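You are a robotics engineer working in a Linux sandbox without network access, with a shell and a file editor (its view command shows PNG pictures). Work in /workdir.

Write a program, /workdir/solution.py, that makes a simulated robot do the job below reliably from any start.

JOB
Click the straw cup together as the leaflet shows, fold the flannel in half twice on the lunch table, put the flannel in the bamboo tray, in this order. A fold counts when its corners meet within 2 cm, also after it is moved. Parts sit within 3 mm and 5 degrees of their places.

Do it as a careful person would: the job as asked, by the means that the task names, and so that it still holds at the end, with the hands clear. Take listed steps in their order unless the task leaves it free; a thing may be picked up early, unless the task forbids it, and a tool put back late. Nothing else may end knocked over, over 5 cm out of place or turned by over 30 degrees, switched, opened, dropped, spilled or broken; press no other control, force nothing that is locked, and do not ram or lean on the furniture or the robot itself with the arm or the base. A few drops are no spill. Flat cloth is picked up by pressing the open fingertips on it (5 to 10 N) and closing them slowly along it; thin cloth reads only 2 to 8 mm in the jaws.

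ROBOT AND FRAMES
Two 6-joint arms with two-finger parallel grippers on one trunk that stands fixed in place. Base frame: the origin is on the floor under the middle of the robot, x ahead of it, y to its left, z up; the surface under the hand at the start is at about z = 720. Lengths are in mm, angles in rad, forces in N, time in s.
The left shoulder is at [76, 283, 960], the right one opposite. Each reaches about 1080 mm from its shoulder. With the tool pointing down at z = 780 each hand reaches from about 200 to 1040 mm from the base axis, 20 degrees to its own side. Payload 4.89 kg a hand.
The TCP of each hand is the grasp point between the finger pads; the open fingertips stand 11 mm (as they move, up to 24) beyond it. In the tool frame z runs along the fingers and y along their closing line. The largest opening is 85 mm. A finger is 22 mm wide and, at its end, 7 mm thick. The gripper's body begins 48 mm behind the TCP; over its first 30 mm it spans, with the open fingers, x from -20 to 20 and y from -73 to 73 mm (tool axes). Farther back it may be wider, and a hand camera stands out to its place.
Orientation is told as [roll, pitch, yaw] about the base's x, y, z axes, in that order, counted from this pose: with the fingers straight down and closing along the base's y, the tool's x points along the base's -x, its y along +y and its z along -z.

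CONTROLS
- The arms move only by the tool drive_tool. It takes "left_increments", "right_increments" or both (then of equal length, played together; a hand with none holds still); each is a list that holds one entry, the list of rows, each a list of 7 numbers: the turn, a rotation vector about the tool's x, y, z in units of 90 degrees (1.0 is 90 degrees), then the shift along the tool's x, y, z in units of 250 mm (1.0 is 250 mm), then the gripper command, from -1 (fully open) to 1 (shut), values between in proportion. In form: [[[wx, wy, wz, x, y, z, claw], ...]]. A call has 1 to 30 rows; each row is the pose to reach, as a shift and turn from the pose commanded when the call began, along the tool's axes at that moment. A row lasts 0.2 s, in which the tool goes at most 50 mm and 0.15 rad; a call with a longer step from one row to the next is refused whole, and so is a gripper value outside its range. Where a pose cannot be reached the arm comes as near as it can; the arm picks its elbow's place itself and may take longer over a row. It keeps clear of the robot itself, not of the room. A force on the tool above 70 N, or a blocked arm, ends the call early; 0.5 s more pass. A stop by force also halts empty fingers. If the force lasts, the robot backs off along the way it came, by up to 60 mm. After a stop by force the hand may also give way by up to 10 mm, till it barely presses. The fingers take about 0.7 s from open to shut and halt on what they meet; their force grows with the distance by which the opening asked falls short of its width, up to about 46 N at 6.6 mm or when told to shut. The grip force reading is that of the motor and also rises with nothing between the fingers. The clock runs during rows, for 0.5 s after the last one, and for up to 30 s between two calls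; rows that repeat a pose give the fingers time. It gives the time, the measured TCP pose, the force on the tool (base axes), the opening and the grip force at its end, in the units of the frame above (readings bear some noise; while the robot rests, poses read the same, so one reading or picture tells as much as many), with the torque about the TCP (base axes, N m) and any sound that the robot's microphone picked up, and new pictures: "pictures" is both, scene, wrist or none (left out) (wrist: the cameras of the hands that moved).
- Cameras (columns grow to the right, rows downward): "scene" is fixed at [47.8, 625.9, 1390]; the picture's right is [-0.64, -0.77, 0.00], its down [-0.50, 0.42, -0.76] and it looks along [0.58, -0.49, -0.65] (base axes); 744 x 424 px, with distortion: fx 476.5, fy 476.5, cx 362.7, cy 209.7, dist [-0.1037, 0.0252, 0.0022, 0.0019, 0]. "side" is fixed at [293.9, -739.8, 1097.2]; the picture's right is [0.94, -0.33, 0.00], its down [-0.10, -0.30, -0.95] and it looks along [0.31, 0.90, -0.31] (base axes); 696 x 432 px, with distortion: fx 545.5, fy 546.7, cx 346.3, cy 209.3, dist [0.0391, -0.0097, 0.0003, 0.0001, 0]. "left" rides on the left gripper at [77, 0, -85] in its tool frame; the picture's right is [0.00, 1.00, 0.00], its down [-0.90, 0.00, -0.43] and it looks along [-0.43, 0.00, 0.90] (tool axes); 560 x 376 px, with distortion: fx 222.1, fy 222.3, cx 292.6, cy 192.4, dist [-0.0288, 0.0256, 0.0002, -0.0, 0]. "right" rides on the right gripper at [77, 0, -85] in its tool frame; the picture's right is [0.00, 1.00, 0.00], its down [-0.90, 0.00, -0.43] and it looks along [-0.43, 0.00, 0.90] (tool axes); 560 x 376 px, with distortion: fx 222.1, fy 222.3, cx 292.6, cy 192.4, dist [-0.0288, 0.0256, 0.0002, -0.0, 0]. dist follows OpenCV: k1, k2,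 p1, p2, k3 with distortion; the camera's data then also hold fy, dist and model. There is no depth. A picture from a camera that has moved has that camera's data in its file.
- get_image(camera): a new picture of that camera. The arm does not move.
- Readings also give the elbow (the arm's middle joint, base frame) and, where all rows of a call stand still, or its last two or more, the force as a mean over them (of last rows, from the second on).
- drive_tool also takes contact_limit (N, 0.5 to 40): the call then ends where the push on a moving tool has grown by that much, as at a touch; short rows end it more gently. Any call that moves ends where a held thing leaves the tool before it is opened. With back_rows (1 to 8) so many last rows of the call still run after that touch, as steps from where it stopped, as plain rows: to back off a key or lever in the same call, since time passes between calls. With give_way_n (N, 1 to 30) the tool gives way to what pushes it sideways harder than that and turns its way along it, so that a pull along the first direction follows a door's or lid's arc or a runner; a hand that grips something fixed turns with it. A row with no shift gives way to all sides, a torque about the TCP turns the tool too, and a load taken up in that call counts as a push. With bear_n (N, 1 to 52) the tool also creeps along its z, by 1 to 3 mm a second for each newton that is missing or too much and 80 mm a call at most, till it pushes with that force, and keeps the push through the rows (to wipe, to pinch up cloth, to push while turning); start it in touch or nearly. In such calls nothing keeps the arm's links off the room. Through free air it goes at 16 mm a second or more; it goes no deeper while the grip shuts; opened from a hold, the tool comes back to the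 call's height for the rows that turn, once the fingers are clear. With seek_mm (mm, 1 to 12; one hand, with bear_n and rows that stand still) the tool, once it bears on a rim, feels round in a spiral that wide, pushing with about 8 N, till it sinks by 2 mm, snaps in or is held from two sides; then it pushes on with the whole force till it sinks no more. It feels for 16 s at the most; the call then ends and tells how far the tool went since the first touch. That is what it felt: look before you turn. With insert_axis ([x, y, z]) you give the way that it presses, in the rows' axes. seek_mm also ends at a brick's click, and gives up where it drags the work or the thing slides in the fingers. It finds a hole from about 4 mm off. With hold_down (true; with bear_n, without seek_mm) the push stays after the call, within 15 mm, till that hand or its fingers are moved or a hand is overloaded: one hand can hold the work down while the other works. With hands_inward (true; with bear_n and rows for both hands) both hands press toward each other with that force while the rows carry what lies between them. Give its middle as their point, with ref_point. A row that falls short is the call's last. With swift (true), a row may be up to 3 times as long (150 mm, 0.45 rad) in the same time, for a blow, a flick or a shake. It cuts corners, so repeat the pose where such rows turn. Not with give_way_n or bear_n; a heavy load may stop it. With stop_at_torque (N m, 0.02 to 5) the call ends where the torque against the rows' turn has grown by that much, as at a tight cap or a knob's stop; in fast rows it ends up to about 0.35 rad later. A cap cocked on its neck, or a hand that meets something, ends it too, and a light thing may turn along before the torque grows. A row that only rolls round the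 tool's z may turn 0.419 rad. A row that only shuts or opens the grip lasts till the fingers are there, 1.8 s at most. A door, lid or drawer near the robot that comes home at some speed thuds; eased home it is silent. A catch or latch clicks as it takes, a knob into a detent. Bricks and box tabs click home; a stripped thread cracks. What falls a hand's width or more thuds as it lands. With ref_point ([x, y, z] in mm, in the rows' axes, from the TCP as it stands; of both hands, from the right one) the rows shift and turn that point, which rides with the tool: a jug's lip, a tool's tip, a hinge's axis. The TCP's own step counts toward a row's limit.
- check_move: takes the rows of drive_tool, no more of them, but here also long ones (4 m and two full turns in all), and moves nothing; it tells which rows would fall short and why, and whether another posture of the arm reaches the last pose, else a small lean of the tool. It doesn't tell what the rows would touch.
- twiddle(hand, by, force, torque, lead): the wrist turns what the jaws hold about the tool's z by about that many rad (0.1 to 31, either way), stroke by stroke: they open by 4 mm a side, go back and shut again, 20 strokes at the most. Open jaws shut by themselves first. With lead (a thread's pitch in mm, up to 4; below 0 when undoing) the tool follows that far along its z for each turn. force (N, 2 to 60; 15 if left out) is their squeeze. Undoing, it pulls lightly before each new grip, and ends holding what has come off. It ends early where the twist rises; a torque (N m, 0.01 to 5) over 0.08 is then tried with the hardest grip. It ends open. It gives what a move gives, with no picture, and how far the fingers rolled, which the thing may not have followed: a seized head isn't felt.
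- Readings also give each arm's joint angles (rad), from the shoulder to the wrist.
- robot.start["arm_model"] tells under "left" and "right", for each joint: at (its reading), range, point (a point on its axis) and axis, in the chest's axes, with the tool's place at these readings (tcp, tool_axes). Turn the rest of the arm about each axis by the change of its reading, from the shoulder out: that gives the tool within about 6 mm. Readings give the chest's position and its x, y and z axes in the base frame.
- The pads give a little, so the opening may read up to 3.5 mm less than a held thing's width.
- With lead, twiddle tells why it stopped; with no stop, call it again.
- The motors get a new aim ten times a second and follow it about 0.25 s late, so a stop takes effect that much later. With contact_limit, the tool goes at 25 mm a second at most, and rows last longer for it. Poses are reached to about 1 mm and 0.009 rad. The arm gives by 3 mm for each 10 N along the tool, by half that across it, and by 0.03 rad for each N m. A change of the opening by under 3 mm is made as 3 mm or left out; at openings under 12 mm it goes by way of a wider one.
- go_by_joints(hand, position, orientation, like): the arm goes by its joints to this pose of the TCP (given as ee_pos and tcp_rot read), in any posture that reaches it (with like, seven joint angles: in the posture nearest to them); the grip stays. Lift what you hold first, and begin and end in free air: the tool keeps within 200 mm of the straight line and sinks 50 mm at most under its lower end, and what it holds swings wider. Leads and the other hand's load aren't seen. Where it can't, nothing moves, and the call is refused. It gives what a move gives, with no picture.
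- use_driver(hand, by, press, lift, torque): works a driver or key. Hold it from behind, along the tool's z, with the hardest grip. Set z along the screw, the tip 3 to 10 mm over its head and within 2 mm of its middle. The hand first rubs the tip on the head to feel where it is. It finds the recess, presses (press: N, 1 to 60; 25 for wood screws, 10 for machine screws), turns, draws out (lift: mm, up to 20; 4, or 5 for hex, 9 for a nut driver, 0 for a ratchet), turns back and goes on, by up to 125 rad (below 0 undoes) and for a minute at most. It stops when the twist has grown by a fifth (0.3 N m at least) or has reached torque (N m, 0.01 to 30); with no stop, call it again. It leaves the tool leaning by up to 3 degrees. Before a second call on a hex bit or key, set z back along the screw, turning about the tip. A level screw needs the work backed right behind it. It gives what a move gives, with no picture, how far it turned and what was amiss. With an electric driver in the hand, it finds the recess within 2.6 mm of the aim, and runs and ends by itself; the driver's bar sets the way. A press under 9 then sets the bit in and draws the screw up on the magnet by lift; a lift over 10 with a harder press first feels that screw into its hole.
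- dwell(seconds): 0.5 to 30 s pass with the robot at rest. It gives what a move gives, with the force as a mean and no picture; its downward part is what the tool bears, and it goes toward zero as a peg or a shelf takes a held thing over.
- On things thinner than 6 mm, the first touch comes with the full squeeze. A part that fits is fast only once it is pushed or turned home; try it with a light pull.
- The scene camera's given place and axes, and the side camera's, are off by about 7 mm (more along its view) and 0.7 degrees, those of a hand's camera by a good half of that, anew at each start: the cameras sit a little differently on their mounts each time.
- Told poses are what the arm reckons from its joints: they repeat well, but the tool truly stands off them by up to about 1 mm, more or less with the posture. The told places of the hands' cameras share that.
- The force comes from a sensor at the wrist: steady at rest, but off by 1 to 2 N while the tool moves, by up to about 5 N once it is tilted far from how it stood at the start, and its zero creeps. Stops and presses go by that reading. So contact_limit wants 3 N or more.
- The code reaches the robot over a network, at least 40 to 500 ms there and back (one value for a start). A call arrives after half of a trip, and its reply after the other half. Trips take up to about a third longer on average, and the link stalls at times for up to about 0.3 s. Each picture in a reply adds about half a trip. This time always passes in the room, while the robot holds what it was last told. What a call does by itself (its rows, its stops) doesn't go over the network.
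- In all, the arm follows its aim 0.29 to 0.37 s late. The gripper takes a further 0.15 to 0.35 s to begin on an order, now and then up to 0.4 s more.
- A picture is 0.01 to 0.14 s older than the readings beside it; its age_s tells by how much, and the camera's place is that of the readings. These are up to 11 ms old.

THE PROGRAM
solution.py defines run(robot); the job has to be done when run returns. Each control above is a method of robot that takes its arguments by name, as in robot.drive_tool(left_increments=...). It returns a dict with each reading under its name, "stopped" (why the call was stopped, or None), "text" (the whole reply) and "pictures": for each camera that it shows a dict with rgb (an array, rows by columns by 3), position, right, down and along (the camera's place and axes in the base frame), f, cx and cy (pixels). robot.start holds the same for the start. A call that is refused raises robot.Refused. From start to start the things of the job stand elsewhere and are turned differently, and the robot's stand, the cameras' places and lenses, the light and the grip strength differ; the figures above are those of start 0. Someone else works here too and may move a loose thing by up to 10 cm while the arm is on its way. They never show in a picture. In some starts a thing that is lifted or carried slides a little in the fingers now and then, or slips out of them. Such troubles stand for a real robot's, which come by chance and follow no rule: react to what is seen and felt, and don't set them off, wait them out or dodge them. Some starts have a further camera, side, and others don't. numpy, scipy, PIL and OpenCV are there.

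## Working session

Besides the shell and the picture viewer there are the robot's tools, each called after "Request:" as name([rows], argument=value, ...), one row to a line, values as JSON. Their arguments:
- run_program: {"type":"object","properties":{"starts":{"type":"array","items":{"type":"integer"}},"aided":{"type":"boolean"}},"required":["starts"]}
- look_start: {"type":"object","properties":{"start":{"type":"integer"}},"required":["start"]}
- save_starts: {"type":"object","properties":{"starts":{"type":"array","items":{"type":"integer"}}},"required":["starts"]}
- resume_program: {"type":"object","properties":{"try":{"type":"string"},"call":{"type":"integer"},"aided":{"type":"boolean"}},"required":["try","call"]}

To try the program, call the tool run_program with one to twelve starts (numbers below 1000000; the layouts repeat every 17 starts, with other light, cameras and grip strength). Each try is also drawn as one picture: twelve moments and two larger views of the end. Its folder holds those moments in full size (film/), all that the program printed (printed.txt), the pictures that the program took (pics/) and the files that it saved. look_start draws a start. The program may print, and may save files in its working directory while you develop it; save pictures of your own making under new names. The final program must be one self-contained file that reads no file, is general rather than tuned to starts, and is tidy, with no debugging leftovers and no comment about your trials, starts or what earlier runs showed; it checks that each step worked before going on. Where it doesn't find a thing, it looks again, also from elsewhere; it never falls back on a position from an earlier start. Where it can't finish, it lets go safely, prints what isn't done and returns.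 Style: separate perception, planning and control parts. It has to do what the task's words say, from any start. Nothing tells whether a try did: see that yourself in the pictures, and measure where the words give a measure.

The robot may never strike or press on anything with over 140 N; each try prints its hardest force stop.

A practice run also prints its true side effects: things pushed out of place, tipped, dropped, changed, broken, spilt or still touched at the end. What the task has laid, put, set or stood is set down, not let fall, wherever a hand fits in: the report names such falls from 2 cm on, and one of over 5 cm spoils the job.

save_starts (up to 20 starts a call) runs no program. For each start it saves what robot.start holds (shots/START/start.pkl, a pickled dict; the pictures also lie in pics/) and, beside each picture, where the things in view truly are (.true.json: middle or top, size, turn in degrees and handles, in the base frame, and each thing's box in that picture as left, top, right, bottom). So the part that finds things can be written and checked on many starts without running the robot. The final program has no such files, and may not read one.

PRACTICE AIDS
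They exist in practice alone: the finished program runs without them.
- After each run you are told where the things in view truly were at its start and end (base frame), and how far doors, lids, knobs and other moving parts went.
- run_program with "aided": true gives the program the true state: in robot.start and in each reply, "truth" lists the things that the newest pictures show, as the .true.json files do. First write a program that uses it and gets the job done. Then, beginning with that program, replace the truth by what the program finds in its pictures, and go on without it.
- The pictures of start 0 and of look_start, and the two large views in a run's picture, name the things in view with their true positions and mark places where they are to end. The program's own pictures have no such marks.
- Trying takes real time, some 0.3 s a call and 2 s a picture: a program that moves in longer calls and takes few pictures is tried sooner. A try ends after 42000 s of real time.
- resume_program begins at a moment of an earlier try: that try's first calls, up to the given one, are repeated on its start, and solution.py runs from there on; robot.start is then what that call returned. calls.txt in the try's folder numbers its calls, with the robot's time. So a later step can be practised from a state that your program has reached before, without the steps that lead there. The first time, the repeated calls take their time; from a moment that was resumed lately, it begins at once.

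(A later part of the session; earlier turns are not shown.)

```bash
cd /workdir; cat src/g_control.py src/d_table.py; ls tmp; for f in dbg nocup quick; do echo "#### $f"; cat tmp/$f.py; done
```

```text
# ---------------------------------------------------------------------------
# Control
# ---------------------------------------------------------------------------

class Arm:
    """One arm: its readings, the pose last commanded, and its simple moves."""

    def __init__(self, rig, side):
        self.rig, self.side, self.camera = rig, side, Camera()
        self.base = at(rig.robot.start['arm_model'][side]['point'][0], 0)
        self.aim = Way(self.tcp, self.tool_axes, WIDE_OPEN)

    def reading(self, name):
        return np.array(self.rig.readings[f'{self.side}_{name}'], float)

    @property
    def tcp(self):
        return self.reading('ee_pos') - self.rig.table_height * Z

    @property
    def tool_axes(self):
        return Rotation.from_euler('xyz', self.reading('tcp_rot')).as_matrix() @ pointing_down(0)

    @property
    def gap(self):
        return float(self.reading('finger_gap'))

    @property
    def force(self):
        return self.reading('contact_force')

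    @property
    def laden(self):
        return self.gap > 1.5 and self.reading('grip_force') > 4

    @property
    def yaw(self):
        return attitude(self.aim.axes, heading(self.aim.place - self.base))[1]

    def take_pose_as_aim(self):
        self.aim = Way(self.tcp, self.tool_axes, self.aim.opening)

    def row(self, way):
        turning = Rotation.from_matrix(self.aim.axes.T @ way.axes).as_rotvec() / (np.pi / 2)
        shift = (way.place - self.aim.place) @ self.aim.axes / 250
        return [float(v) for v in (*turning, *shift, np.clip(1 - 2 * way.opening / WIDE_OPEN, -1, 1))]

    def between(self, start, end, count):
        """Poses from one to another, turning the way that the wrist's last joint allows."""
        (lean, yaw), (last_lean, last_yaw) = (attitude(w.axes, heading(w.place - self.base)) for w in (start, end))
        return [Way(start.place + t * (end.place - start.place),
                    Rotation.from_rotvec(lean + t * (last_lean - lean)).as_matrix()
                    @ pointing_down(yaw + t * (last_yaw - yaw)), end.opening)
                for t in np.arange(1, count + 1) / count]

    def rows_needed(self, start, end, step):
        axes = [start.axes] + [way.axes for way in self.between(start, end, 6)]
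        turning = 6 * max(Rotation.from_matrix(a.T @ b).magnitude() for a, b in zip(axes, axes[1:]))
        return max(1, int(np.ceil(max(np.linalg.norm(end.place - start.place) / step, turning / .135))))

    def can_reach(self, *ways):
        rows, start = [], self.aim
        for way in ways:
            way = way._replace(opening=self.aim.opening)
            rows += [self.row(w) for w in self.between(start, way, 4)]
            start = way
        return 'short' not in self.rig.robot.check_move(**{f'{self.side}_increments': [rows]})['text']

    def go(self, *ways, **options):
        return self.rig.drive({self: ways}, **options)

    def look(self, *ways, **options):
        """Move, come to rest and take a picture."""
        self.go(*(ways or [Way()]), hold=2, pictures='wrist', **options)
        return View(self.rig.pictures[self.side], self.camera, self.rig.table_height,
                    self.tcp, self.tool_axes, self.gap)

    def risen(self, level):
        return within_reach(self.aim._replace(place=at(self.aim.place, max(level, self.aim.place[2]))), self.base)

    def over_to(self, way, level=TRAVEL_LEVEL):
        """The ways that rise to a level, cross, and come down to a pose, or as near to it as the arm reaches."""
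        level = max(level, min(self.aim.place[2], way.place[2]))
        above = way._replace(place=at(way.place, max(level, way.place[2])))
        return [self.risen(level), within_reach(above, self.base), within_reach(way, self.base)]

    def shift(self, by, **options):
        return self.go(Way(self.aim.place + by), **options)

    def touch(self, place, force, step=4):
        """Move toward a place; tells whether something was met on the way."""
        return self.go(Way(place), step=step, contact_limit=force)

    def centre(self, point, target):
        """Bring a point of the tool frame exactly above a target."""
        for _ in range(3):
            error = (target - self.tcp - self.tool_axes @ point) * [1, 1, 0]
            if np.linalg.norm(error) < .25:
                break
            self.shift(error, hold=1)

    def press(self, force, resting, until):
        """Push down, by steps, till the force has grown this much or a condition holds; then ease off."""
        start = self.tcp[2]
        for share in (.5, .8, 1, 1, 1):
            missing = share * force - (self.force[2] - resting)
            if until() or start - self.tcp[2] > 9 or (share == 1 and missing < 2):
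                break
            self.shift(-GIVE * abs(self.aim.axes[2, 2]).clip(.5) * max(missing, 2) * Z, step=3, hold=1)
        for _ in range(3):
            if self.force[2] - resting > 4:
                self.shift(GIVE * (self.force[2] - resting) * Z)

    def tap_for_hole(self, rim):
        """Set a long part down at ever more places around, where dragging its tip would only swing it.

        rim is the hand's level when the tip meets the rim.
        """
        middle = self.aim.place
        around = [radius * towards(angle) for radius, count in ((1.8, 6), (3.6, 12)) for angle in np.arange(count) * 360 / count]
        for offset in [0 * X] + around:
            self.go(Way(at(self.aim.place, rim + 4)), Way(at(middle + offset, rim + 4)), hold=1)
            if not self.touch(at(middle + offset, rim - 10), 3.5, step=1.5):
                return

    def feel_for_hole(self):
        self.go(Way(), hold=2, bear_n=12, seek_mm=4, insert_axis=[float(v) for v in -Z @ self.aim.axes])
        self.shift(Z * GIVE * max(self.force[2], 0))
        self.take_pose_as_aim()

    def let_go(self):
        """Set down whatever the fingers hold, open them and rise."""
        if self.aim.opening == WIDE_OPEN and self.tcp[2] > TRAVEL_LEVEL:
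            return
        self.take_pose_as_aim()
        if self.laden:
            self.touch(at(self.aim.place, 28), 5)
        self.go(Way(opening=min(self.gap + 24, WIDE_OPEN)), hold=2, lenient=True)
        self.go(self.risen(TRAVEL_LEVEL), step=25, lenient=True)


class Rig:
    """The robot: plays ways as rows, for one arm or both together."""

    def __init__(self, robot):
        self.robot, self.readings, self.pictures = robot, robot.start, {}
        self.table_height, self.clicks = TABLE_HEIGHT, 0
        self.left, self.right = Arm(self, 'left'), Arm(self, 'right')

    def set_table_level(self, z):
        self.table_height += z
        for arm in (self.left, self.right):
            arm.aim = arm.aim._replace(place=arm.aim.place - z * Z)

    def drive(self, paths, step=45, hold=0, pictures=None, lenient=False, **options):
        """Tells whether the move was stopped; a stop that the options do not ask for is a Trouble."""
        poses = {arm: [arm.aim] for arm in paths}
        for ways in zip(*paths.values()):
            ends = {arm: Way(*(old if new is None else new for old, new in zip(poses[arm][-1], way)))
                    for arm, way in zip(paths, ways)}
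            count = max(arm.rows_needed(poses[arm][-1], ends[arm], step) for arm in paths)
            for arm in paths:
                poses[arm] += arm.between(poses[arm][-1], ends[arm], count)
        poses = {arm: rows[1:] + rows[-1:] * hold for arm, rows in poses.items()}
        while any(poses.values()):
            count = min(self._rows_for_a_call(arm, rows) for arm, rows in poses.items())
            wanted = {'pictures': pictures} if pictures and all(len(rows) == count for rows in poses.values()) else {}
            stopped = self._play({arm: rows[:count] for arm, rows in poses.items()}, lenient, **options, **wanted)
            loosened = re.search(r'row (\d+).*left the tool', str(stopped))
            if loosened:        # whether the hold is lost is told by the opening, after the move
                return self.drive({arm: rows[max(int(loosened[1]) - 1, 0):] for arm, rows in poses.items()},
                                  step, 0, pictures, lenient, **options)
            if stopped and not (options or lenient):
                raise Trouble(f'a move was stopped: {stopped}')
            if stopped:
                return True
            poses = {arm: rows[count:] for arm, rows in poses.items()}
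        return False

    @staticmethod
    def _rows_for_a_call(arm, rows):
        turned = [Rotation.from_matrix(arm.aim.axes.T @ way.axes).magnitude() for way in rows[:30]]
        return next((i for i, angle in enumerate(turned) if angle > 2.9), len(turned))

    def _play(self, poses, lenient, **options):
        rows = {f'{arm.side}_increments': [[arm.row(way) for way in ways]] for arm, ways in poses.items()}
        try:
            reply = self.robot.drive_tool(**rows, **options)
        except self.robot.Refused as refusal:
            raise Trouble(f'a move was refused: {refusal}') from refusal
        self.readings, self.pictures = reply, reply.get('pictures', {})
        self.clicks += any(sound in str(reply.get('heard', '')) for sound in ('snap', 'click'))
        for arm, ways in poses.items():
            arm.aim = ways[-1]
        short = [arm for arm in poses if f'{arm.side} hand out of reach' in reply['text']]
        for arm in poses:
            adrift = np.linalg.norm(arm.force) < 2.5 and np.linalg.norm(arm.tcp - arm.aim.place) > 2
            if reply['stopped'] or short or adrift:
                arm.take_pose_as_aim()
        if short and not lenient:
            raise Trouble(f'the {short[0].side} hand does not reach')
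        return reply['stopped'] or bool(short)


def persist(rig, step, tries, recover=None):
    """Run a step till it ends without a Trouble; after each one the hands let go, and recover prepares the next try."""
    for attempt in range(tries):
        try:
            if attempt and recover:
                recover()
            return step()
        except Trouble:
            for arm in (rig.left, rig.right):
                arm.let_go()
            if attempt == tries - 1:
                raise


# ---------------------------------------------------------------------------
# Perception: table, board, tray and flannel
# ---------------------------------------------------------------------------

Rectangle = namedtuple('Rectangle', 'centre heading corners')
Tip = namedtuple('Tip', 'place inward fault')


def seen_from_above(view, image, centre, size, step, angle=0):
    """The image laid out on the level of centre (rows along angle), where it is valid, and the places."""
    rows, columns = (np.arange(-s / 2, s / 2 + step / 2, step) for s in size)
    places = centre + rows[:, None, None] * towards(angle) + columns[None, :, None] * towards(angle + 90)
    pixels = view.project(places).astype(np.float32)
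    laid_out = cv2.remap(image.astype(np.float32), pixels, None, cv2.INTER_LINEAR)
    valid = cv2.remap(view.clear.astype(np.float32), pixels, None, cv2.INTER_LINEAR) > .99
    return laid_out, valid, places


def find_table_edge(view):
    """x of the table's near edge, where the dark floor meets the light top; or None."""
    light, valid, places = seen_from_above(view, view.value, at((400, view.eye[1]), 0), (500, 700), 1)
    rows = np.flatnonzero(valid.mean(1) > .5)
    if len(rows) < 120:
        return None
    profile = np.array([np.percentile(light[r][valid[r]], 65) for r in rows])
    rise = np.convolve(profile, np.r_[np.ones(50), np.full(6, 9), np.full(6, -9), -np.ones(50)] / 104, 'valid')
    return float(places[rows[np.argmax(rise) + 56], 0, 0]) if rise.max() > .15 else None


def find_rectangle(views, sides, near, spread):
    """The rectangle with these sides whose edges show best within spread of a place; or None."""
    step, best, best_score = 2.5, None, .42
    half = np.round(np.array(sides) / 2 / step).astype(int)
    size = [2 * spread + 1.2 * max(sides)] * 2
    for angle in np.arange(0, 90 if sides[0] == sides[1] else 180, 2.5):
        strength, seen = np.zeros(2, object), 0
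        for view in views:
            tone, valid, places = seen_from_above(view, np.log(view.rgb.mean(2) + .05), near, size, step, angle)
            valid = cv2.erode(valid.astype(np.float32), np.ones((5, 5)))
            slopes = [np.abs(cv2.Sobel(tone, cv2.CV_32F, k, 1 - k)) / 8 for k in (0, 1)]
            for k in (0, 1):
                strength[k] = strength[k] + np.clip((slopes[k] - slopes[1 - k]) / .05, 0, 1) * valid
            seen = seen + valid
        scores = []
        for k in (0, 1):
            box = (int(1.7 * half[1 - k]) | 1, 3)[::1 - 2 * k]
            line = cv2.blur(strength[k], box) / np.maximum(cv2.blur(seen, box), .35)
            scores += [np.roll(line, s * half[k], k) for s in (1, -1)]
        score = np.sqrt(np.clip(scores, 0, 1)).mean(0) ** 2 * (np.linalg.norm(places - near, axis=-1) < spread)
        if score.max() > best_score:
            centre = places.reshape(-1, 3)[np.argmax(score)]
            corners = [centre + a * sides[0] / 2 * towards(angle) + b * sides[1] / 2 * towards(angle + 90)
                       for a, b in ((1, 1), (-1, 1), (-1, -1), (1, -1))]
            best, best_score = Rectangle(centre, float(angle), np.array(corners)), score.max()
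    return best


class Patch:
    """The flannel's outline as seen from above."""

    def __init__(self, border, whole):
        self.border, self.whole = border, whole
        flat = border[:, :2].astype(np.float32)
        moments = cv2.moments(flat)
        self.area = moments['m00']
        self.centre = np.array([moments['m10'] / self.area, moments['m01'] / self.area, 0])
        self.heading = wrap(cv2.minAreaRect(flat)[2], 90)

    def corners(self):
        """Near left, near right, far right and far left corner, from lines through its four sides."""
        tips = [self.border[np.argmax(self.border @ towards(self.heading + a))] for a in (135, -135, -45, 45)]
        lines = []
        for a, b in zip(tips, np.roll(tips, -1, 0)):
            length, way = distance(a, b), unit(b - a)
            along, off = (self.border - a) @ way, (self.border - a) @ np.cross(Z, way)
            on_side = (along > .08 * length) & (along < .92 * length) & (np.abs(off) < 35)
            if on_side.sum() < 10:
                return np.array(tips)
            dx, dy, x, y = cv2.fitLine(self.border[on_side, :2].astype(np.float32), cv2.DIST_L1, 0, .01, .01).ravel()
            lines.append((dy, -dx, dx * y - dy * x))
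        crossings = np.cross(np.roll(lines, 1, 0), lines)
        return crossings / (crossings[:, 2:] + 1e-12) * [1, 1, 0]

    def sides(self):
        """Lengths of the near, right, far and left side."""
        corners = self.corners()
        return np.linalg.norm(np.roll(corners, -1, 0) - corners, axis=1)

    def raggedness(self):
        """How far the outline strays from its four straight sides."""
        corners = self.corners()
        polygon = corners[:, :2].astype(np.float32)
        strays = [abs(cv2.pointPolygonTest(polygon, (float(x), float(y)), True)) for x, y, _ in self.border[::4]]
        return max(max(strays), max(np.linalg.norm(self.border - c, axis=1).min() for c in corners))

    def tips(self, arm_length=40):
        """Pointed places of the outline; a true corner has little fault: straight arms, nearly square."""
        count = len(self.border)
        k = int(arm_length * count / np.linalg.norm(np.diff(self.border, axis=0), axis=1).sum())
        before, after = (unit(np.roll(self.border, shift, 0) - self.border) for shift in (k, -k))
        inward = unit(before + after)
        opening = np.degrees(np.arccos((before * after).sum(1).clip(-1, 1)))
        polygon, found = self.border[:, :2].astype(np.float32), []
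        for i in np.argsort(opening)[:(opening < 135).sum()]:
            probe = self.border[i] + 8 * inward[i]
            if (cv2.pointPolygonTest(polygon, (float(probe[0]), float(probe[1])), False) > 0
                    and all(distance(self.border[i], t.place) > 45 for t in found)):
                bend = sum(np.std((self.border[(i + sign * np.arange(k)) % count] - self.border[i])
                                  @ np.cross(Z, way[i])) for sign, way in ((-1, before), (1, after)))
                found.append(Tip(self.border[i], inward[i], 8 * bend + max(0, abs(opening[i] - 82) - 15)))
        return found

    def hem_length(self, a, b):
        """The shorter way round the outline's hull between two places."""
        hull = cv2.convexHull(self.border[:, :2].astype(np.float32))[:, 0]
        walked = np.r_[0, np.cumsum(np.linalg.norm(np.roll(hull, -1, 0) - hull, axis=1))]
        start, end = (walked[np.argmin(np.linalg.norm(hull - p[:2], axis=1))] for p in (a, b))
        return abs(wrap(end - start, walked[-1]))

    def corner_pairs(self, side):
        """Pairs of tips, those first that may be the two ends of one hem and lie toward a side."""
        def doubt(pair):
            surplus = self.hem_length(pair[0].place, pair[1].place) - CLOTH_SIDE
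            return max(2 * surplus, -.25 * surplus) + sum(t.fault - .1 * t.place @ side for t in pair)

        return sorted((pair for pair in combinations(self.tips(), 2)
                       if distance(pair[0].place, pair[1].place) > 90), key=doubt)


def find_flannel(view, table_edge, level=3.0):
    """The largest patch in the flannel's colour on the table; or None."""
    smooth = cv2.GaussianBlur(view.rgb, (0, 0), .7)
    yellow = (1 - smooth[..., 2] / np.maximum(smooth[..., 1], .02)) * ((view.hue > 15) & (view.hue < 68))
    laid_out, valid, places = seen_from_above(view, yellow * (view.value > .25),
                                              at((table_edge + 225, view.eye[1]), level), (490, 1100), 1)
    core = cv2.erode(((laid_out > .44) & valid).astype(np.uint8), np.ones((15, 15))) > 0
    if core.sum() < 2500:
        return None
    threshold = (np.median(laid_out[core]) + np.median(laid_out[valid & (laid_out < .4) & (laid_out > .05)])) / 2
    mask = cv2.morphologyEx(((laid_out > threshold) & valid).astype(np.uint8), cv2.MORPH_OPEN,
                            cv2.getStructuringElement(cv2.MORPH_ELLIPSE, (7, 7)))
    borders = cv2.findContours(mask, cv2.RETR_EXTERNAL, cv2.CHAIN_APPROX_NONE)[0]
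    columns, rows = max(borders, key=cv2.contourArea)[:, 0].T
    at_limit = cv2.erode(valid.astype(np.uint8), np.ones((7, 7)))[rows, columns] == 0
    return Patch(places[rows, columns] * [1, 1, 0], whole=at_limit.sum() < 10)


a.png
a.txt
an11.py
b.png
b.txt
build.py
camlib.py
cases.py
col.py
cuponly.py
dbg.py
drop.py
e1.py
e10.py
e11.py
e12.py
e13.py
e14.py
e15.py
e16.py
e17.py
e2.py
e3.py
e4.py
e5.py
e6.py
e7.py
e8.py
e9.py
ed.py
ev.py
exp10.py
exp11.py
exp12.py
exp13.py
exp14.py
exp14_full.py
exp7.py
exp8.py
exp9.py
explib.py
fs2.py
fs3.py
fs4.py
fs5.py
fsum.sh
geo.py
lib.py
logtool.py
m.png
mock.py
mont.py
nocup.py
o.png
o1.txt
o2.txt
pinchview.py
plib.py
quick.py
reach.py
src_before_e6
sum.sh
t1.py
t10.py
t11.py
t12.py
t13.py
t14.py
t15.py
t16.py
t2.py
t20.py
t21.py
t22.py
t23.py
t24.py
t3.py
t4.py
t5.py
t6.py
t7.py
t8.py
t9.py
var.py
#### dbg


# ======== debugging tail ========
import time as _time, builtins as _b, traceback as _tb
np.set_printoptions(precision=1, suppress=True, linewidth=250)
_T = {}; _T0 = _time.time(); _RIG = []
_TN = dict(holder='holder', liner='liner', band='band', lid='lid', straw='blue', mouthpiece='mouth', cover='green')
def log(*a):
    with open('log.txt', 'a') as f: _b.print(*a, file=f)
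def _truth(n):
    return next((t for k, t in _T.items() if n in k), None)
def _l(v, d=1): return np.round(np.asarray(v, float), d).tolist()
def _fmt(x):
    if isinstance(x, Kind): return x.name
    if isinstance(x, Body):
        t = _truth(_TN[x.kind.name]); s = f'{x.kind.name} mid {_l(x.middle)} ax {_l(x.axis, 3)}'
        if t and np.linalg.norm(x.foot) > 250:
            s += f" ERR {_l(x.point(36 if x.kind is HOLDER else x.kind.height / 2) - np.array(t['centre']) + 720 * Z)} tilt {x.tilt:.0f}/{t['tilt']}"
        return s
    if isinstance(x, Way): return f'Way({_l(x.place)} yaw {attitude(x.axes, 0)[1]:.0f} lean {angle_between(-Z, x.axes[:, 2]):.0f})'
    if isinstance(x, Patch): return f'Patch(whole {x.whole} area {x.area / 292 ** 2:.3f} c {_l(x.centre[:2], 0)} hd {x.heading:.1f} sides {_l(x.sides(), 0)} rag {x.raggedness():.0f} corners {_l(x.corners()[:, :2], 0)})'
    if isinstance(x, Rectangle): return f'Rect({_l(x.centre)} {x.heading})'
    if isinstance(x, Tip): return f'Tip({_l(x.place[:2], 0)} {heading(x.inward):.0f} f{x.fault:.0f})'
    if isinstance(x, (tuple, list)): return '(' + ', '.join(_fmt(y) for y in x) + ')'
    if isinstance(x, np.ndarray): return str(_l(x))
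    if isinstance(x, float): return f'{x:.2f}'
    if isinstance(x, Arm): return x.side
    if isinstance(x, (int, bool, str, type(None), np.bool_)): return str(x)
    return '.'
def _cloth(tag):
    t = _truth('flannel')
    if t:
        C = np.array(t['own_corners']); log(f'   CLOTH {tag}', _l(C - 720 * Z, 0), 'open', t['lies_open'], 'top', t['top_z'] - 720, 'c', t['centre'][:2], 'max', round(max(distance(a, b) for a in C for b in C)))
def _trace(owner, name, after=None):
    f = owner[name] if isinstance(owner, dict) else getattr(owner, name)
    def g(*a, **k):
        if not isinstance(owner, dict): log(f'>> {name}', *(_fmt(x) for x in a[1:]))
        try: r = f(*a, **k)
        except Trouble as e:
            log(f'!! {name}: {e}'); raise
        if r is not None or isinstance(owner, dict): log(f'<< {name}', _fmt(a[0]) if isinstance(owner, dict) else '', _fmt(r))
        if after: after(a, r)
        return r
    if isinstance(owner, dict): owner[name] = g
    else: setattr(owner, name, g)
_play = Rig._play
def _play2(s, poses, lenient, **o):
    r = _play(s, poses, lenient, **o); R = s.readings
    for t in R.get('truth', []): _T[t['name']] = t
    extra = ' | '.join(l for l in R['text'].split('\n') if not any(k in l.split(':')[0] for k in ('time_s', 'ee_pos', 'tcp_rot', 'contact_force', 'mean force', 'ft_torque', 'finger_gap', 'grip_force', 'joint angles', 'elbow', 'joints allow', 'chest', 'stops so far', 'stopped')))
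    for a, w in poses.items():
        log(f"   {R['time_s']} {a.side[0]} n{len(w)} {_l(w[-1].place)} > {_l(a.tcp)} y{a.yaw:.0f} l{angle_between(-Z, a.tool_axes[:, 2]):.0f} F{_l(a.force)} g{a.gap}/{R[a.side + '_grip_force']}", *o.values(), str(r or '')[:75], extra)
    return r
Rig._play = _play2
def _parts(a, r):
    for n, k in _TN.items():
        t = _truth(k)
        if t: log('   TRUE', n, _l(np.array(t['centre']) - 720 * Z, 0), t['yaw'], t['tilt'], _l(np.array(t['foot_top_z']) - 720, 0))
def _one(a, r):
    k = a[1].kind if isinstance(a[1], Body) else a[1]; arm = a[0].arm
    if isinstance(r, Body): log('   HELD', _fmt(r.carried(arm.tcp, arm.tool_axes)))
    else: log('   SEEN', _fmt(a[0].scene.bodies[k]))
def _surveyed(a, r):
    s = a[0].scene; t = _truth('lunch'); log('   EDGE', s.edge, t and s.edge - t['top'][0], 'board', _fmt(s.board), _truth('board') and _truth('board')['centre'], 'mount', _l(a[0].arm.camera.mount * [1, 1, 1, 57, 57, 57], 2), 'table', a[0].rig.table_height)
    for b in s.bodies.values(): log('   SEEN', _fmt(b))
_ag = agreement
def _ag2(b, views, lowest=None):
    import sys
    r = _ag(b, views, lowest)
    if sys._getframe(1).f_code.co_name in ('sight_cup', 'is_still_there'): log(f'   AGREE {r:.2f}', _fmt(b))
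    return r
agreement = _ag2
for _n in ('search', 'search_seated', 'find_flannel', 'find_rectangle'): _trace(globals(), _n)
_trace(Lookout, 'survey', _surveyed); _trace(Lookout, 'take_stock', _surveyed); _trace(CupJob, 'bring_over_cup', _one); _trace(CupJob, 'assemble', _parts); _trace(Lookout, 'sight_cup', _one); _trace(CupJob, 'aim_straw', _one)
for _n in ('look_closely', 'search_widely'): _trace(Lookout, _n)
for _n in ('reach_for', 'move_holder', 'pick_up', 'lower_into_cup', 'press_from_above', 'add', 'take_back', 'lay_aside'): _trace(CupJob, _n)
for _n in ('let_go', 'feel_for_hole', 'tap_for_hole', 'press'): _trace(Arm, _n)
_trace(FlannelJob, 'observe', lambda a, r: _cloth('seen'))
for _n in ('corners_to_lift', 'spread', 'fold_once', 'fold_again', 'put_in_tray', 'feel_heights', 'pinch'): _trace(FlannelJob, _n)
_trace(FlannelJob, 'find_tray', lambda a, r: log('   TRUE tray', _truth('bamboo') and (_truth('bamboo')['centre'], _truth('bamboo')['yaw'] % 90)))
_run = run
def run(robot):
    for t in robot.start.get('truth', []): _T[t['name']] = t
    try: _MAIN(robot)
    except Exception: log(_tb.format_exc()); raise
    finally: log('REAL', round(_time.time() - _T0))
_MAIN = _run
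#### nocup


CupJob.assemble = lambda s: None
_HOLD = [[649,-45],[673,-20],[623,-55],[764,-62],[733,-114],[703,-32],[713,-18],[690,-163],[749,29],[707,-201],[752,-77],[714,-121],[682,9],[603,-72],[623,-136],[709,-54]]
def _layout():
    c = _truth('holder')['centre'][:2]; d = [distance(c, h) for h in _HOLD]
    return int(np.argmin(d)) if min(d) < 5 else 16
class _Cap(BaseException): pass
_play3 = Rig._play
def _play4(s, *a, **k):
    if s.readings['time_s'] > _CAP: log('!! CAP'); raise _Cap()
    return _play3(s, *a, **k)
Rig._play = _play4
_CAP = 480
def _MAIN(robot):
    _variant(_layout())
    try: _run(robot)
    except _Cap: pass
#### quick

def _quick(s):
    sc = s.scene; t = _truth('lunch'); sc.edge = t['top'][0] - 403
    b = _truth('parts board'); c = at(b['centre'], 8); a = b['yaw'] + 90
    sc.board = Rectangle(c, a, np.array([c + i * 82.5 * towards(a) + j * 115 * towards(a + 90) for i, j in ((1, 1), (-1, 1), (-1, -1), (1, -1))]))
    for k in (HOLDER,) + PARTS:
        t = _truth(_TN[k.name])
        if t: sc.bodies[k] = Body(k, at(t['centre'], t['foot_top_z'][0] - 720), Z)
    sc.handles = _truth('holder')['yaw']
    next(s.overviews())
Lookout.survey = _quick
_obs = FlannelJob.observe
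def _obs2(s, arm, *a, **k):
    p = _obs(s, arm, *a, **k)
    if arm is s.right and not arm.camera.mount.any() and p.area > .93 * 292 ** 2:
        e = at(p.corners().mean(0) - np.mean(_truth('flannel')['own_corners'], 0) - [-1.5, .5, 0], 0)
        arm.camera.mount[:3] = -e @ np.column_stack([s.rig.pictures['right'][n] for n in ('right', 'down', 'along')])
        p = s.patch = Patch(p.border - e, True); log('<< observe ', _fmt(p)); _cloth('seen')
    return p
FlannelJob.observe = _obs2
def _shot(s, arms, tag):
    s.rig.drive({a: [Way()] for a in arms}, pictures='wrist'); _cloth(tag)
def _turn_over(s, folds):
    s.pinch({arm: f.pinch for arm, f in folds.items()}, 11); _shot(s, folds, 'held')
    s.rig.drive({arm: f.over[:5] for arm, f in folds.items()}, step=20, pictures='wrist'); _cloth('half')
    s.rig.drive({arm: f.over[5:] for arm, f in folds.items()}, step=20, pictures='wrist'); _cloth('over')
    s.rig.drive({arm: f.out[:7] for arm, f in folds.items()}, step=20, pictures='wrist'); _cloth('opened')
    s.rig.drive({arm: f.out[7:] for arm, f in folds.items()}, step=20)
FlannelJob.turn_over = _turn_over
```

```bash
cd /workdir; cat src/h_cup.py; cat src/b_view.py
```

```text
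# ---------------------------------------------------------------------------
# The job: the cup
# ---------------------------------------------------------------------------

class Lookout:
    """The right hand's camera keeps the scene up to date."""

    POSTS = ((600, -210, 0, 0), (600, -210, 0, 25), (520, -480, 0, 15), (650, -50, 30, 10), (600, -350, -70, 10))

    def __init__(self, rig, scene):
        self.rig, self.arm, self.scene = rig, rig.right, scene
        self.ruled_out = {}     # by kind: a place where it has just been missed

    def overviews(self):
        """Ever more pictures from high up."""
        views = []
        for x, y, yaw, lean in self.POSTS:
            way = Way(np.array([x, y, 335.0]), leaned(pointing_down(yaw), towards(yaw), lean))
            views.append(self.arm.look(*self.arm.over_to(way)))
            yield views

    def views_around(self, middle, height):
        arm = self.arm
        ways = [camera_above(middle - .18 * height * towards(yaw), height, yaw)
                for yaw in heading(middle - arm.base) + np.array([-90, 0, 90])]
        return [arm.look(*arm.over_to(way, height - 85)) for way in ways]

    def search(self, kind, views):
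        scene = self.scene
        if kind is HOLDER and scene.in_cup:
            face = search_seated(scene.cup_face, views, scene.may_hold_a_part)
            return face and Body(HOLDER, at(face.foot, 0), Z)
        missed = self.ruled_out.get(kind)
        return search(kind, views, lambda place: scene.may_hold_a_part(place)
                      and (missed is None or distance(place, missed) > 20), scene.bodies.get(kind))

    def search_widely(self, kind):
        for views in self.overviews():
            body = self.search(kind, views[-1:])
            if body:
                return body
        raise Trouble(f'the {kind.name} is nowhere to be seen')

    def survey(self):
        """Find the table's edge, the parts and the board; then gauge the table's height and the camera."""
        scene = self.scene
        for views in self.overviews():
            if len(views) > 1:
                scene.edge = scene.edge or find_table_edge(views[-1])
            if scene.edge and len(views) > 1:
                found = {kind: scene.bodies.get(kind) or self.search(kind, views[-2:]) for kind in (HOLDER,) + PARTS}
                scene.bodies = {kind: body for kind, body in found.items() if body}
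                if len(scene.bodies) > 3:
                    middle = np.median([body.foot for body in scene.bodies.values()], 0)
                    scene.board = find_rectangle(views, BOARD_SIDES, at(middle, BOARD_THICKNESS), 130)
                if scene.board and len(scene.bodies) == len(found):
                    break
        if not scene.board or HOLDER not in scene.bodies:
            raise Trouble('the holder or the board with the parts is nowhere to be seen')
        self.gauge_table()
        self.gauge_camera()
        scene.edge = find_table_edge(views[1]) or scene.edge

    def gauge_table(self):
        arm, spot = self.arm, assembly_spot(self.scene)
        arm.go(*arm.over_to(Way(at(spot, 50), pointing_down(0), 14)))
        if not arm.touch(at(spot, 0), 4):
            raise Trouble('the table is not where it was seen')
        level = arm.tcp[2] - finger_reach(arm.gap)
        if abs(level) > 2.5:
            self.rig.set_table_level(level)

    def gauge_camera(self):
        """Views from three sides tell how the camera sits on the hand, and just where the parts are."""
        scene = self.scene
        views = self.views_around(np.mean([body.foot for body in scene.bodies.values()], 0), 275)
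        self.note_board(views)
        for _ in range(2):
            seen = [self.search(kind, views) for kind in (HOLDER,) + PARTS]
            guesses = [settled(body, scene.sure_level(body)) for body in seen if body]
            if len(guesses) < 3:
                guesses = [settled(body, scene.sure_level(body)) for body in scene.bodies.values()]
            scene.bodies.update({body.kind: body for body in fit(guesses, views, calibrate=True)})
        scene.handles = handle_heading(scene.bodies[HOLDER], views)
        self.note_board(views)

    def note_board(self, views):
        scene = self.scene
        scene.move_board(find_rectangle(views, BOARD_SIDES, scene.board.centre, 110) or scene.board)
        straw = scene.bodies.get(STRAW)
        if straw and straw.tilt < 20 and STRAW not in scene.in_cup:
            scene.stand = at(straw.point(STAND_TOP - BOARD_THICKNESS), 0)

    def take_stock(self):
        """After things have moved: find the cup, the loose parts and the board anew."""
        scene = self.scene
        views = self.views_around((2 * scene.board.centre + scene.cup) / 3, 330)
        scene.bodies[HOLDER] = self.search(HOLDER, views) or self.search_widely(HOLDER)
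        for kind in PARTS[len(scene.in_cup):]:
            body = self.search(kind, views)
            if body:
                scene.bodies[kind] = body
        scene.handles = handle_heading(scene.bodies[HOLDER], views)
        if scene.in_cup:
            scene.place_cup(scene.cup)
        self.note_board(views)

    def close_views(self, body):
        """From either side of the part, and from where the hand comes down on it."""
        arm, scene = self.arm, self.scene
        grasp, obstacles = plan_grasp(scene, body, arm.base, arm.yaw), scene.obstacles()
        axes = pointing_down(attitude(grasp.axes, heading(body.foot - arm.base))[1])
        places = [body.middle + axes @ offset for offset in ([-45, 42, 0], [-45, -42, 0], [0, 0, 0])]
        level = max([90] + [passing_height(obstacles, a, b, 30) for a, b in zip(places, places[1:])])
        crossing = max(level, passing_height(obstacles, arm.aim.place, places[0], 45))
        return [arm.look(*arm.over_to(Way(at(place, level), axes, max(body.kind.opening, 60)), height))
                for place, height in zip(places, (crossing, level, level))]

    def look_closely(self, kind):
        """Find a loose part from just above it; where it has gone, follow it."""
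        scene = self.scene
        self.ruled_out = {}
        for _ in range(4):
            if kind not in scene.bodies:
                scene.bodies[kind] = self.search_widely(kind)
            body = scene.bodies[kind]
            views = self.close_views(body)
            found = search(kind, views, lambda place: distance(place, body.middle) < 40, body)
            if found and distance(found.middle, body.middle) < 20:
                scene.bodies[kind], = fit([settled(found)], views, (2, 1.2))
                if kind is HOLDER:
                    scene.handles = handle_heading(found, views)
                self.ruled_out = {}
                return scene.bodies[kind]
            if not found and kind is not HOLDER:
                self.ruled_out = {kind: scene.bodies.pop(kind).middle}
            self.take_stock()
        raise Trouble(f'the {kind.name} cannot be found from near by')

    def is_still_there(self, body):
        view = self.arm.look()
        seen, = fit([Guess(body, (3, 3, 0), (1, 1, 1))], [view], (4, 2, 1.2))
        return distance(seen.middle, body.middle) < 3 and agreement(seen, [view]) > .2

    def sight_cup(self, kind, axes_for_cup, below):
        """Find a part of the cup with the camera right above it; gives the picture.

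        The hand or its load reaches so far below the TCP.
        """
        arm, scene = self.arm, self.scene
        lowest = kind.grip_at - 2 if kind is STRAW else kind.hidden
        for _ in range(3):
            axes = axes_for_cup()
            obstacles = scene.obstacles()
            place = scene.cup - axes @ CAMERA_PLACE
            level = max(scene.cup_top + 18 + below, passing_height(obstacles, place, scene.cup, below + 6))
            crossing = max(level, passing_height(obstacles, arm.aim.place, place, below + 6))
            view = arm.look(*arm.over_to(Way(at(place, level), axes), crossing), step=30)
            body, = fit([Guess(scene.bodies[kind], (8, 8, 0), lowest=lowest)], [view], (4, 2, 1.2))
            if agreement(body, [view], lowest) > .22 and distance(body.foot, scene.cup) < 5:
                scene.place_cup(body.foot)
                return view
            scene.place_cup((self.search(HOLDER, [view]) or self.search_widely(HOLDER)).foot)
            scene.handles = handle_heading(scene.bodies[HOLDER], [view])
        raise Trouble(f'the {kind.name} is not to be seen in the cup')

    def check_cup(self, kind):
        self.arm.go(Way(opening=WIDE_OPEN))
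        self.sight_cup(kind, lambda: pointing_down(self.arm.yaw), 24)


class CupJob:
    """The right hand moves the holder off the flannel's strip of table and builds the cup in it."""

    MATE = {LINER: HOLDER, BAND: LINER, LID: LINER, STRAW: LID, MOUTHPIECE: STRAW, COVER: LID}

    def __init__(self, rig, scene, lookout):
        self.rig, self.arm, self.scene, self.lookout = rig, rig.right, scene, lookout

    def reach_for(self, kind):
        """Bring the open fingers round a loose part; gives the part and the grasp."""
        arm, scene = self.arm, self.scene
        for _ in range(3):
            body = self.lookout.look_closely(kind)
            grasp = plan_grasp(scene, body, arm.base, arm.yaw)
            level = max(arm.aim.place[2], grasp.place[2] + 30) + (50 if body.tilt > 5 else 0)
            above = grasp.place + grasp.axes[:, 2] * (level - grasp.place[2]) / grasp.axes[2, 2]
            arm.go(*arm.over_to(grasp._replace(place=above), level), step=30)
            if not arm.touch(grasp.place, 6, step=5) and self.lookout.is_still_there(body):
                return body, grasp
            arm.go(Way(above), step=25)
            self.lookout.take_stock()
        raise Trouble(f'the {kind.name} does not stay where it is seen')

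    def holds(self, kind):
        return abs(self.arm.gap - kind.grip_width) < 3

    def move_holder(self):
        """Carry the empty holder by a handle to the assembly spot."""
        arm, scene = self.arm, self.scene
        for _ in range(3):
            holder, _ = self.reach_for(HOLDER)
            arm.go(Way(opening=0), hold=1, lenient=True)
            self.check_hold(HOLDER)
            spot, obstacles = assembly_spot(scene), scene.obstacles(HOLDER)
            corner = np.array([spot[0], holder.foot[1], 0])
            level = max(passing_height(obstacles, a, b, 0) for a, b in ((holder.foot, corner), (corner, spot)))
            yaws = np.linspace(arm.yaw, nearest_yaw(X, arm.yaw), 5)
            arm.go(by_the_handle(at(holder.foot, level), yaws[0]), *(by_the_handle(at(corner, level), y) for y in yaws),
                   by_the_handle(at(spot, level), yaws[-1]), by_the_handle(at(spot, 12), yaws[-1]), step=30)
            self.check_hold(HOLDER)
            arm.touch(by_the_handle(at(spot, -2), yaws[-1]).place, 4, step=3)
            arm.go(Way(opening=HOLDER.opening), lenient=True)
            scene.bodies[HOLDER], scene.handles = Body(HOLDER, spot, Z), 90.0
            if distance(self.lookout.look_closely(HOLDER).foot, spot) < 60:
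                return
        raise Trouble('the holder cannot be carried aside')

    def lay_aside(self, body, held):
        """Carry a held, lying part to where the holder first stood, and lay it with its top end toward the robot."""
        arm, scene = self.arm, self.scene
        spot, below = scene.free_spot, arm.aim.place[2] - scene.level(body.middle)[0]
        level = passing_height(scene.obstacles(body.kind), body.middle, spot, below + 6, radius=90)
        spin = np.clip(wrap(arm.yaw + 180 - heading(body.axis)), -130, 130) - arm.yaw
        arm.go(arm.risen(level), Way(at(spot, level), turn(Z, spin) @ arm.aim.axes),
               Way(at(spot, below + 14)), step=30)
        arm.touch(at(spot, below - 3), 4, step=3)
        scene.bodies[body.kind] = held.carried(arm.tcp, arm.tool_axes)
        arm.go(Way(opening=min(arm.gap + 20, WIDE_OPEN)), hold=2, lenient=True)

    def pick_up(self, kind):
        """Gives the part in the tool frame, and the grasp."""
        arm = self.arm
        for _ in range(3):
            body, grasp = self.reach_for(kind)
            arm.go(Way(opening=0), hold=1, lenient=True)
            held = body.seen_from(arm.tcp, arm.tool_axes)
            if arm.laden and body.lying and angle_between(grasp.axes[:, 2], -Z) < 1:
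                self.lay_aside(body, held)
            elif self.holds(kind):
                axis = unit(held.axis * [1, 0, 1])
                return Body(kind, held.point(kind.grip_at) * [1, 0, 1] - axis * kind.grip_at, axis), grasp
            else:
                break
        raise Trouble(f'the {kind.name} is not between the fingers')

    def bring_over_cup(self, held):
        """Carry the part to the cup and look at both; gives the part in the tool frame anew."""
        arm, scene, kind = self.arm, self.scene, held.kind
        if angle_between(held.axis, -Z) < 30:
            view = self.lookout.sight_cup(self.MATE[kind], lambda: fitting_attitudes(scene, held, arm.base)[0],
                                          held.foot[2])
        else:
            level = scene.cup_top + 50 + kind.grip_at
            arm.go(arm.risen(level), step=25)
            for axes in fitting_attitudes(scene, held, arm.base):
                ways = [Way(at(scene.cup, z) - axes @ held.foot, axes) for z in (level - kind.grip_at, kind.seat - 8)]
                if arm.can_reach(*ways):
                    break
            else:
                raise Trouble(f'the arm cannot hold the {kind.name} upright over the cup')
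            view = arm.look(ways[0], step=30)
        self.check_hold(kind)
        return fit_in_hand(held, view)

    def check_hold(self, kind):
        if not self.holds(kind):
            raise Trouble(f'the {kind.name} has slipped out of the fingers')

    def upright_over_cup(self, held, z):
        """The pose that holds a part upright with its foot at this height over the cup's middle."""
        axis = self.arm.aim.axes @ held.axis
        axes = turn(np.cross(axis, Z), angle_between(axis, Z)) @ self.arm.aim.axes
        return Way(at(self.scene.cup, z) - axes @ held.foot, axes)

    def aim_straw(self, held):
        """Just above the lid, one picture shows both the straw's tip and the hole."""
        view = self.arm.look(self.upright_over_cup(held, STRAW.entry + 9), step=15)
        lid, = fit([Guess(self.scene.bodies[LID], (2, 2, 0))], [view], (2, 1.2))
        self.scene.place_cup(lid.foot)
        return fit_in_hand(held, view)

    def lower_into_cup(self, held):
        """Tells whether the part went past the rim that it enters."""
        arm, kind = self.arm, held.kind

        def entered():
            return (arm.tcp + arm.tool_axes @ held.foot)[2] < kind.entry - min(.35 * (kind.entry - kind.seat), 7)

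        def sink():
            return arm.touch(at(arm.aim.place, self.upright_over_cup(held, kind.seat - 12).place[2]), 9, step=4)

        hover = self.upright_over_cup(held, self.scene.cup_top + 16)
        arm.go(hover._replace(place=at(hover.place, arm.aim.place[2])), hover, step=25)
        if kind is STRAW:
            held = self.aim_straw(held)
        start = self.upright_over_cup(held, kind.entry + 4)
        if not arm.go(start, step=5, contact_limit=5):
            arm.centre(held.foot, self.scene.cup)
            if kind is STRAW:
                arm.tap_for_hole(start.place[2] - 4)
            elif not sink():
                raise Trouble(f'the {kind.name} met nothing where the cup should be')
        if not entered() and kind is not STRAW:
            arm.feel_for_hole()
        if entered() and arm.force[2] < 4:
            sink()
        self.check_hold(kind)
        return entered()

    def press_from_above(self, kind, done):
        """Push a part that sits loosely in the cup home with the fingertips on its top."""
        arm, scene = self.arm, self.scene
        rim = max(r for r, h in kind.section if h == kind.height)
        gap = 2 * rim - 9 if rim > 20 else 0
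        top = kind.seat + kind.height + finger_reach(gap)
        arm.go(*arm.over_to(Way(at(scene.cup, top + 22), pointing_down(nearest_yaw(towards(scene.handles + 90), 0)), gap),
                            top + 60), hold=1)
        resting = arm.force[2]
        if not arm.touch(at(scene.cup, top - 15), 6):
            raise Trouble(f'the {kind.name} is not on the cup')
        arm.press(CLICK_FORCE if kind.clicks else SEATING_FORCE, resting, done)
        standing_out = arm.tcp[2] - top
        arm.shift(40 * Z)
        if standing_out > 3 and not done():
            raise Trouble(f'the {kind.name} does not go home')

    def insert(self, kind, clicked):
        """Fetch a part and push it into the cup; tells whether that has brought it home."""
        arm, scene = self.arm, self.scene
        if kind not in scene.bodies or scene.bodies[kind].lying:
            self.lookout.check_cup(self.MATE[kind])
        held, grasp = self.pick_up(kind)
        del scene.bodies[kind]
        try:
            for remaining in (2, 1, 0):
                held = self.bring_over_cup(held)
                resting = arm.force[2]
                if self.lower_into_cup(held) or clicked():
                    break
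                arm.shift(25 * Z, step=15)
                if not remaining:
                    raise Trouble(f'the {kind.name} catches on the rim')
        except Trouble:
            if arm.laden:
                self.take_back(kind, grasp)
            raise
        upright = angle_between(held.axis, -Z) < 30
        arm.press(SIDEWAYS_FORCE if not upright else CLICK_FORCE if kind.clicks else SEATING_FORCE, resting, clicked)
        scene.in_cup.append(kind)
        scene.place_cup(scene.cup)
        arm.go(Way(opening=kind.opening), hold=1, lenient=True)
        away = -arm.aim.axes[:, 2] * (kind.height - kind.grip_at + 15 if upright else kind.radius + 25)
        arm.go(Way(arm.aim.place + away), Way(arm.aim.place + away + (0 if upright else 80) * Z), step=20)
        return clicked() or upright and not kind.clicks

    def take_back(self, kind, grasp):
        """After a mishap: bring a part that is still held above its old place, where it can be set down."""
        level = self.scene.cup_top + kind.grip_at + 50
        self.arm.go(*self.arm.over_to(Way(at(grasp.place, level), grasp.axes), level), step=30, lenient=True)

    def add(self, kind):
        clicks = self.rig.clicks

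        def clicked():
            return self.rig.clicks > clicks

        if kind in self.scene.in_cup or not self.insert(kind, clicked):
            self.press_from_above(kind, clicked)

    def clear_the_strip(self):
        persist(self.rig, self.move_holder, 5, self.lookout.take_stock)

    def assemble(self):
        for kind in PARTS:
            persist(self.rig, partial(self.add, kind), 6, self.lookout.take_stock)
        self.lookout.check_cup(COVER)


# ---------------------------------------------------------------------------
# Perception: pictures
# ---------------------------------------------------------------------------

class Camera:
    """What has been learnt about a hand camera."""

    def __init__(self):
        self.mount = np.zeros(6)    # shift (mm) and turn (rad) from the told place, in its own axes
        self.gains = None           # colour balance that gives the table a set tone


class View:
    """A hand camera's picture without lens distortion, with the hand's pose at that time."""

    def __init__(self, shot, camera, table_height, tcp, tool_axes, gap):
        self.camera, self.tcp, self.tool_axes, self.gap = camera, tcp, tool_axes, gap
        self.told_eye = np.array(shot['position'], float) - table_height * Z
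        u, _, vt = np.linalg.svd(np.column_stack([shot['right'], shot['down'], shot['along']]))
        self.told_axes = u @ vt
        self.focal = np.array([shot['f'], shot.get('fy', shot['f'])], float)
        self.centre = np.array([shot['cx'], shot['cy']], float)
        raw = np.asarray(shot['rgb'])[..., :3].astype(np.float32)
        self.size = np.array(raw.shape[1::-1])
        matrix = np.array([[self.focal[0], 0, self.centre[0]], [0, self.focal[1], self.centre[1]], [0, 0, 1]])
        maps = cv2.initUndistortRectifyMap(matrix, np.array(shot.get('dist', np.zeros(5)), float), None,
                                           matrix, tuple(int(n) for n in self.size), cv2.CV_32FC1)
        raw = cv2.remap(raw, *maps, cv2.INTER_CUBIC, borderMode=cv2.BORDER_REPLICATE).clip(0, 255)
        inside = np.all([(m >= 1) & (m <= n - 2) for m, n in zip(maps, self.size)], 0)
        self.clear = inside & ~self._hand_mask()
        if camera.gains is None:
            camera.gains = table_balance(raw[self.clear])
        self.burnt = raw.max(2) > 250
        self.rgb = raw * camera.gains
        self.rgb /= np.percentile(self.rgb[self.clear].max(1), 75)
        hsv = cv2.cvtColor(cv2.GaussianBlur(self.rgb, (0, 0), .6), cv2.COLOR_RGB2HSV)
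        self.hue, self.saturation, self.value = cv2.split(hsv)
        self._masks = {}

    def pose(self, mount=None):
        mount = self.camera.mount if mount is None else mount
        return (self.told_eye + self.told_axes @ mount[:3],
                self.told_axes @ Rotation.from_rotvec(mount[3:]).as_matrix())

    @property
    def eye(self):
        return self.pose()[0]

    def project(self, points, mount=None):
        eye, axes = self.pose(mount)
        local = (np.asarray(points, float) - eye) @ axes
        return local[..., :2] / np.maximum(local[..., 2:], 1) * self.focal + self.centre

    def on_level(self, pixels, z):
        """Where the rays of these pixels meet the level z."""
        eye, axes = self.pose()
        flat = (np.asarray(pixels, float) - self.centre) / self.focal
        rays = np.concatenate([flat, np.ones_like(flat[..., :1])], -1) @ axes.T
        return eye + rays * (z - eye[2]) / np.minimum(rays[..., 2:], -1e-3)

    def sample(self, image, pixels):
        return map_coordinates(image.astype(np.float32, copy=False), [pixels[..., 1], pixels[..., 0]], order=1)

    def _hand_mask(self):
        mask = np.zeros(self.size[::-1], np.uint8)
        for corners in box_corners(hand_boxes(self.gap)[2:]):
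            pixels = self.project(self.tcp + corners @ self.tool_axes.T)
            cv2.fillConvexPoly(mask, cv2.convexHull(pixels.clip(-3000, 3000).astype(np.int32)), 1)
        return cv2.dilate(mask, np.ones((9, 9), np.uint8)) > 0

    def behind_hand(self, points, margin=1.5):
        """Which points the fingers hide."""
        start = (points - self.tcp) @ self.tool_axes
        way = (self.eye - self.tcp) @ self.tool_axes - start
        way = np.where(np.abs(way) < 1e-6, 1e-6, way)
        boxes = hand_boxes(self.gap)[2:, :, None]
        a, b = (boxes[:, 0] - margin - start) / way, (boxes[:, 1] + margin - start) / way
        enter, leave = np.minimum(a, b).max(2), np.maximum(a, b).min(2)
        return ((enter < leave) & (leave > 0) & (enter < 1)).any(0)

    def mask(self, kind):
        """The pixels in a part's colour."""
        if kind.name not in self._masks:
            found = np.any([((self.hue - low) % 360 <= high - low) & (self.saturation >= pale) & (self.saturation <= full)
                            for low, high, pale, full in kind.colours], 0)
            self._masks[kind.name] = (found & (self.value > .1)).astype(np.float32)
        return self._masks[kind.name]


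def table_balance(pixels):
    """Channel gains from a picture that mostly shows the light wooden table."""
    brightness = pixels.sum(1)
    light = pixels[brightness > np.percentile(brightness, 45)]
    unburnt = light[light.max(1) < 250]
    tone = np.median(unburnt if len(unburnt) > 2000 else light, 0)
    return (np.array([1, .87, .64]) / tone).astype(np.float32)
```

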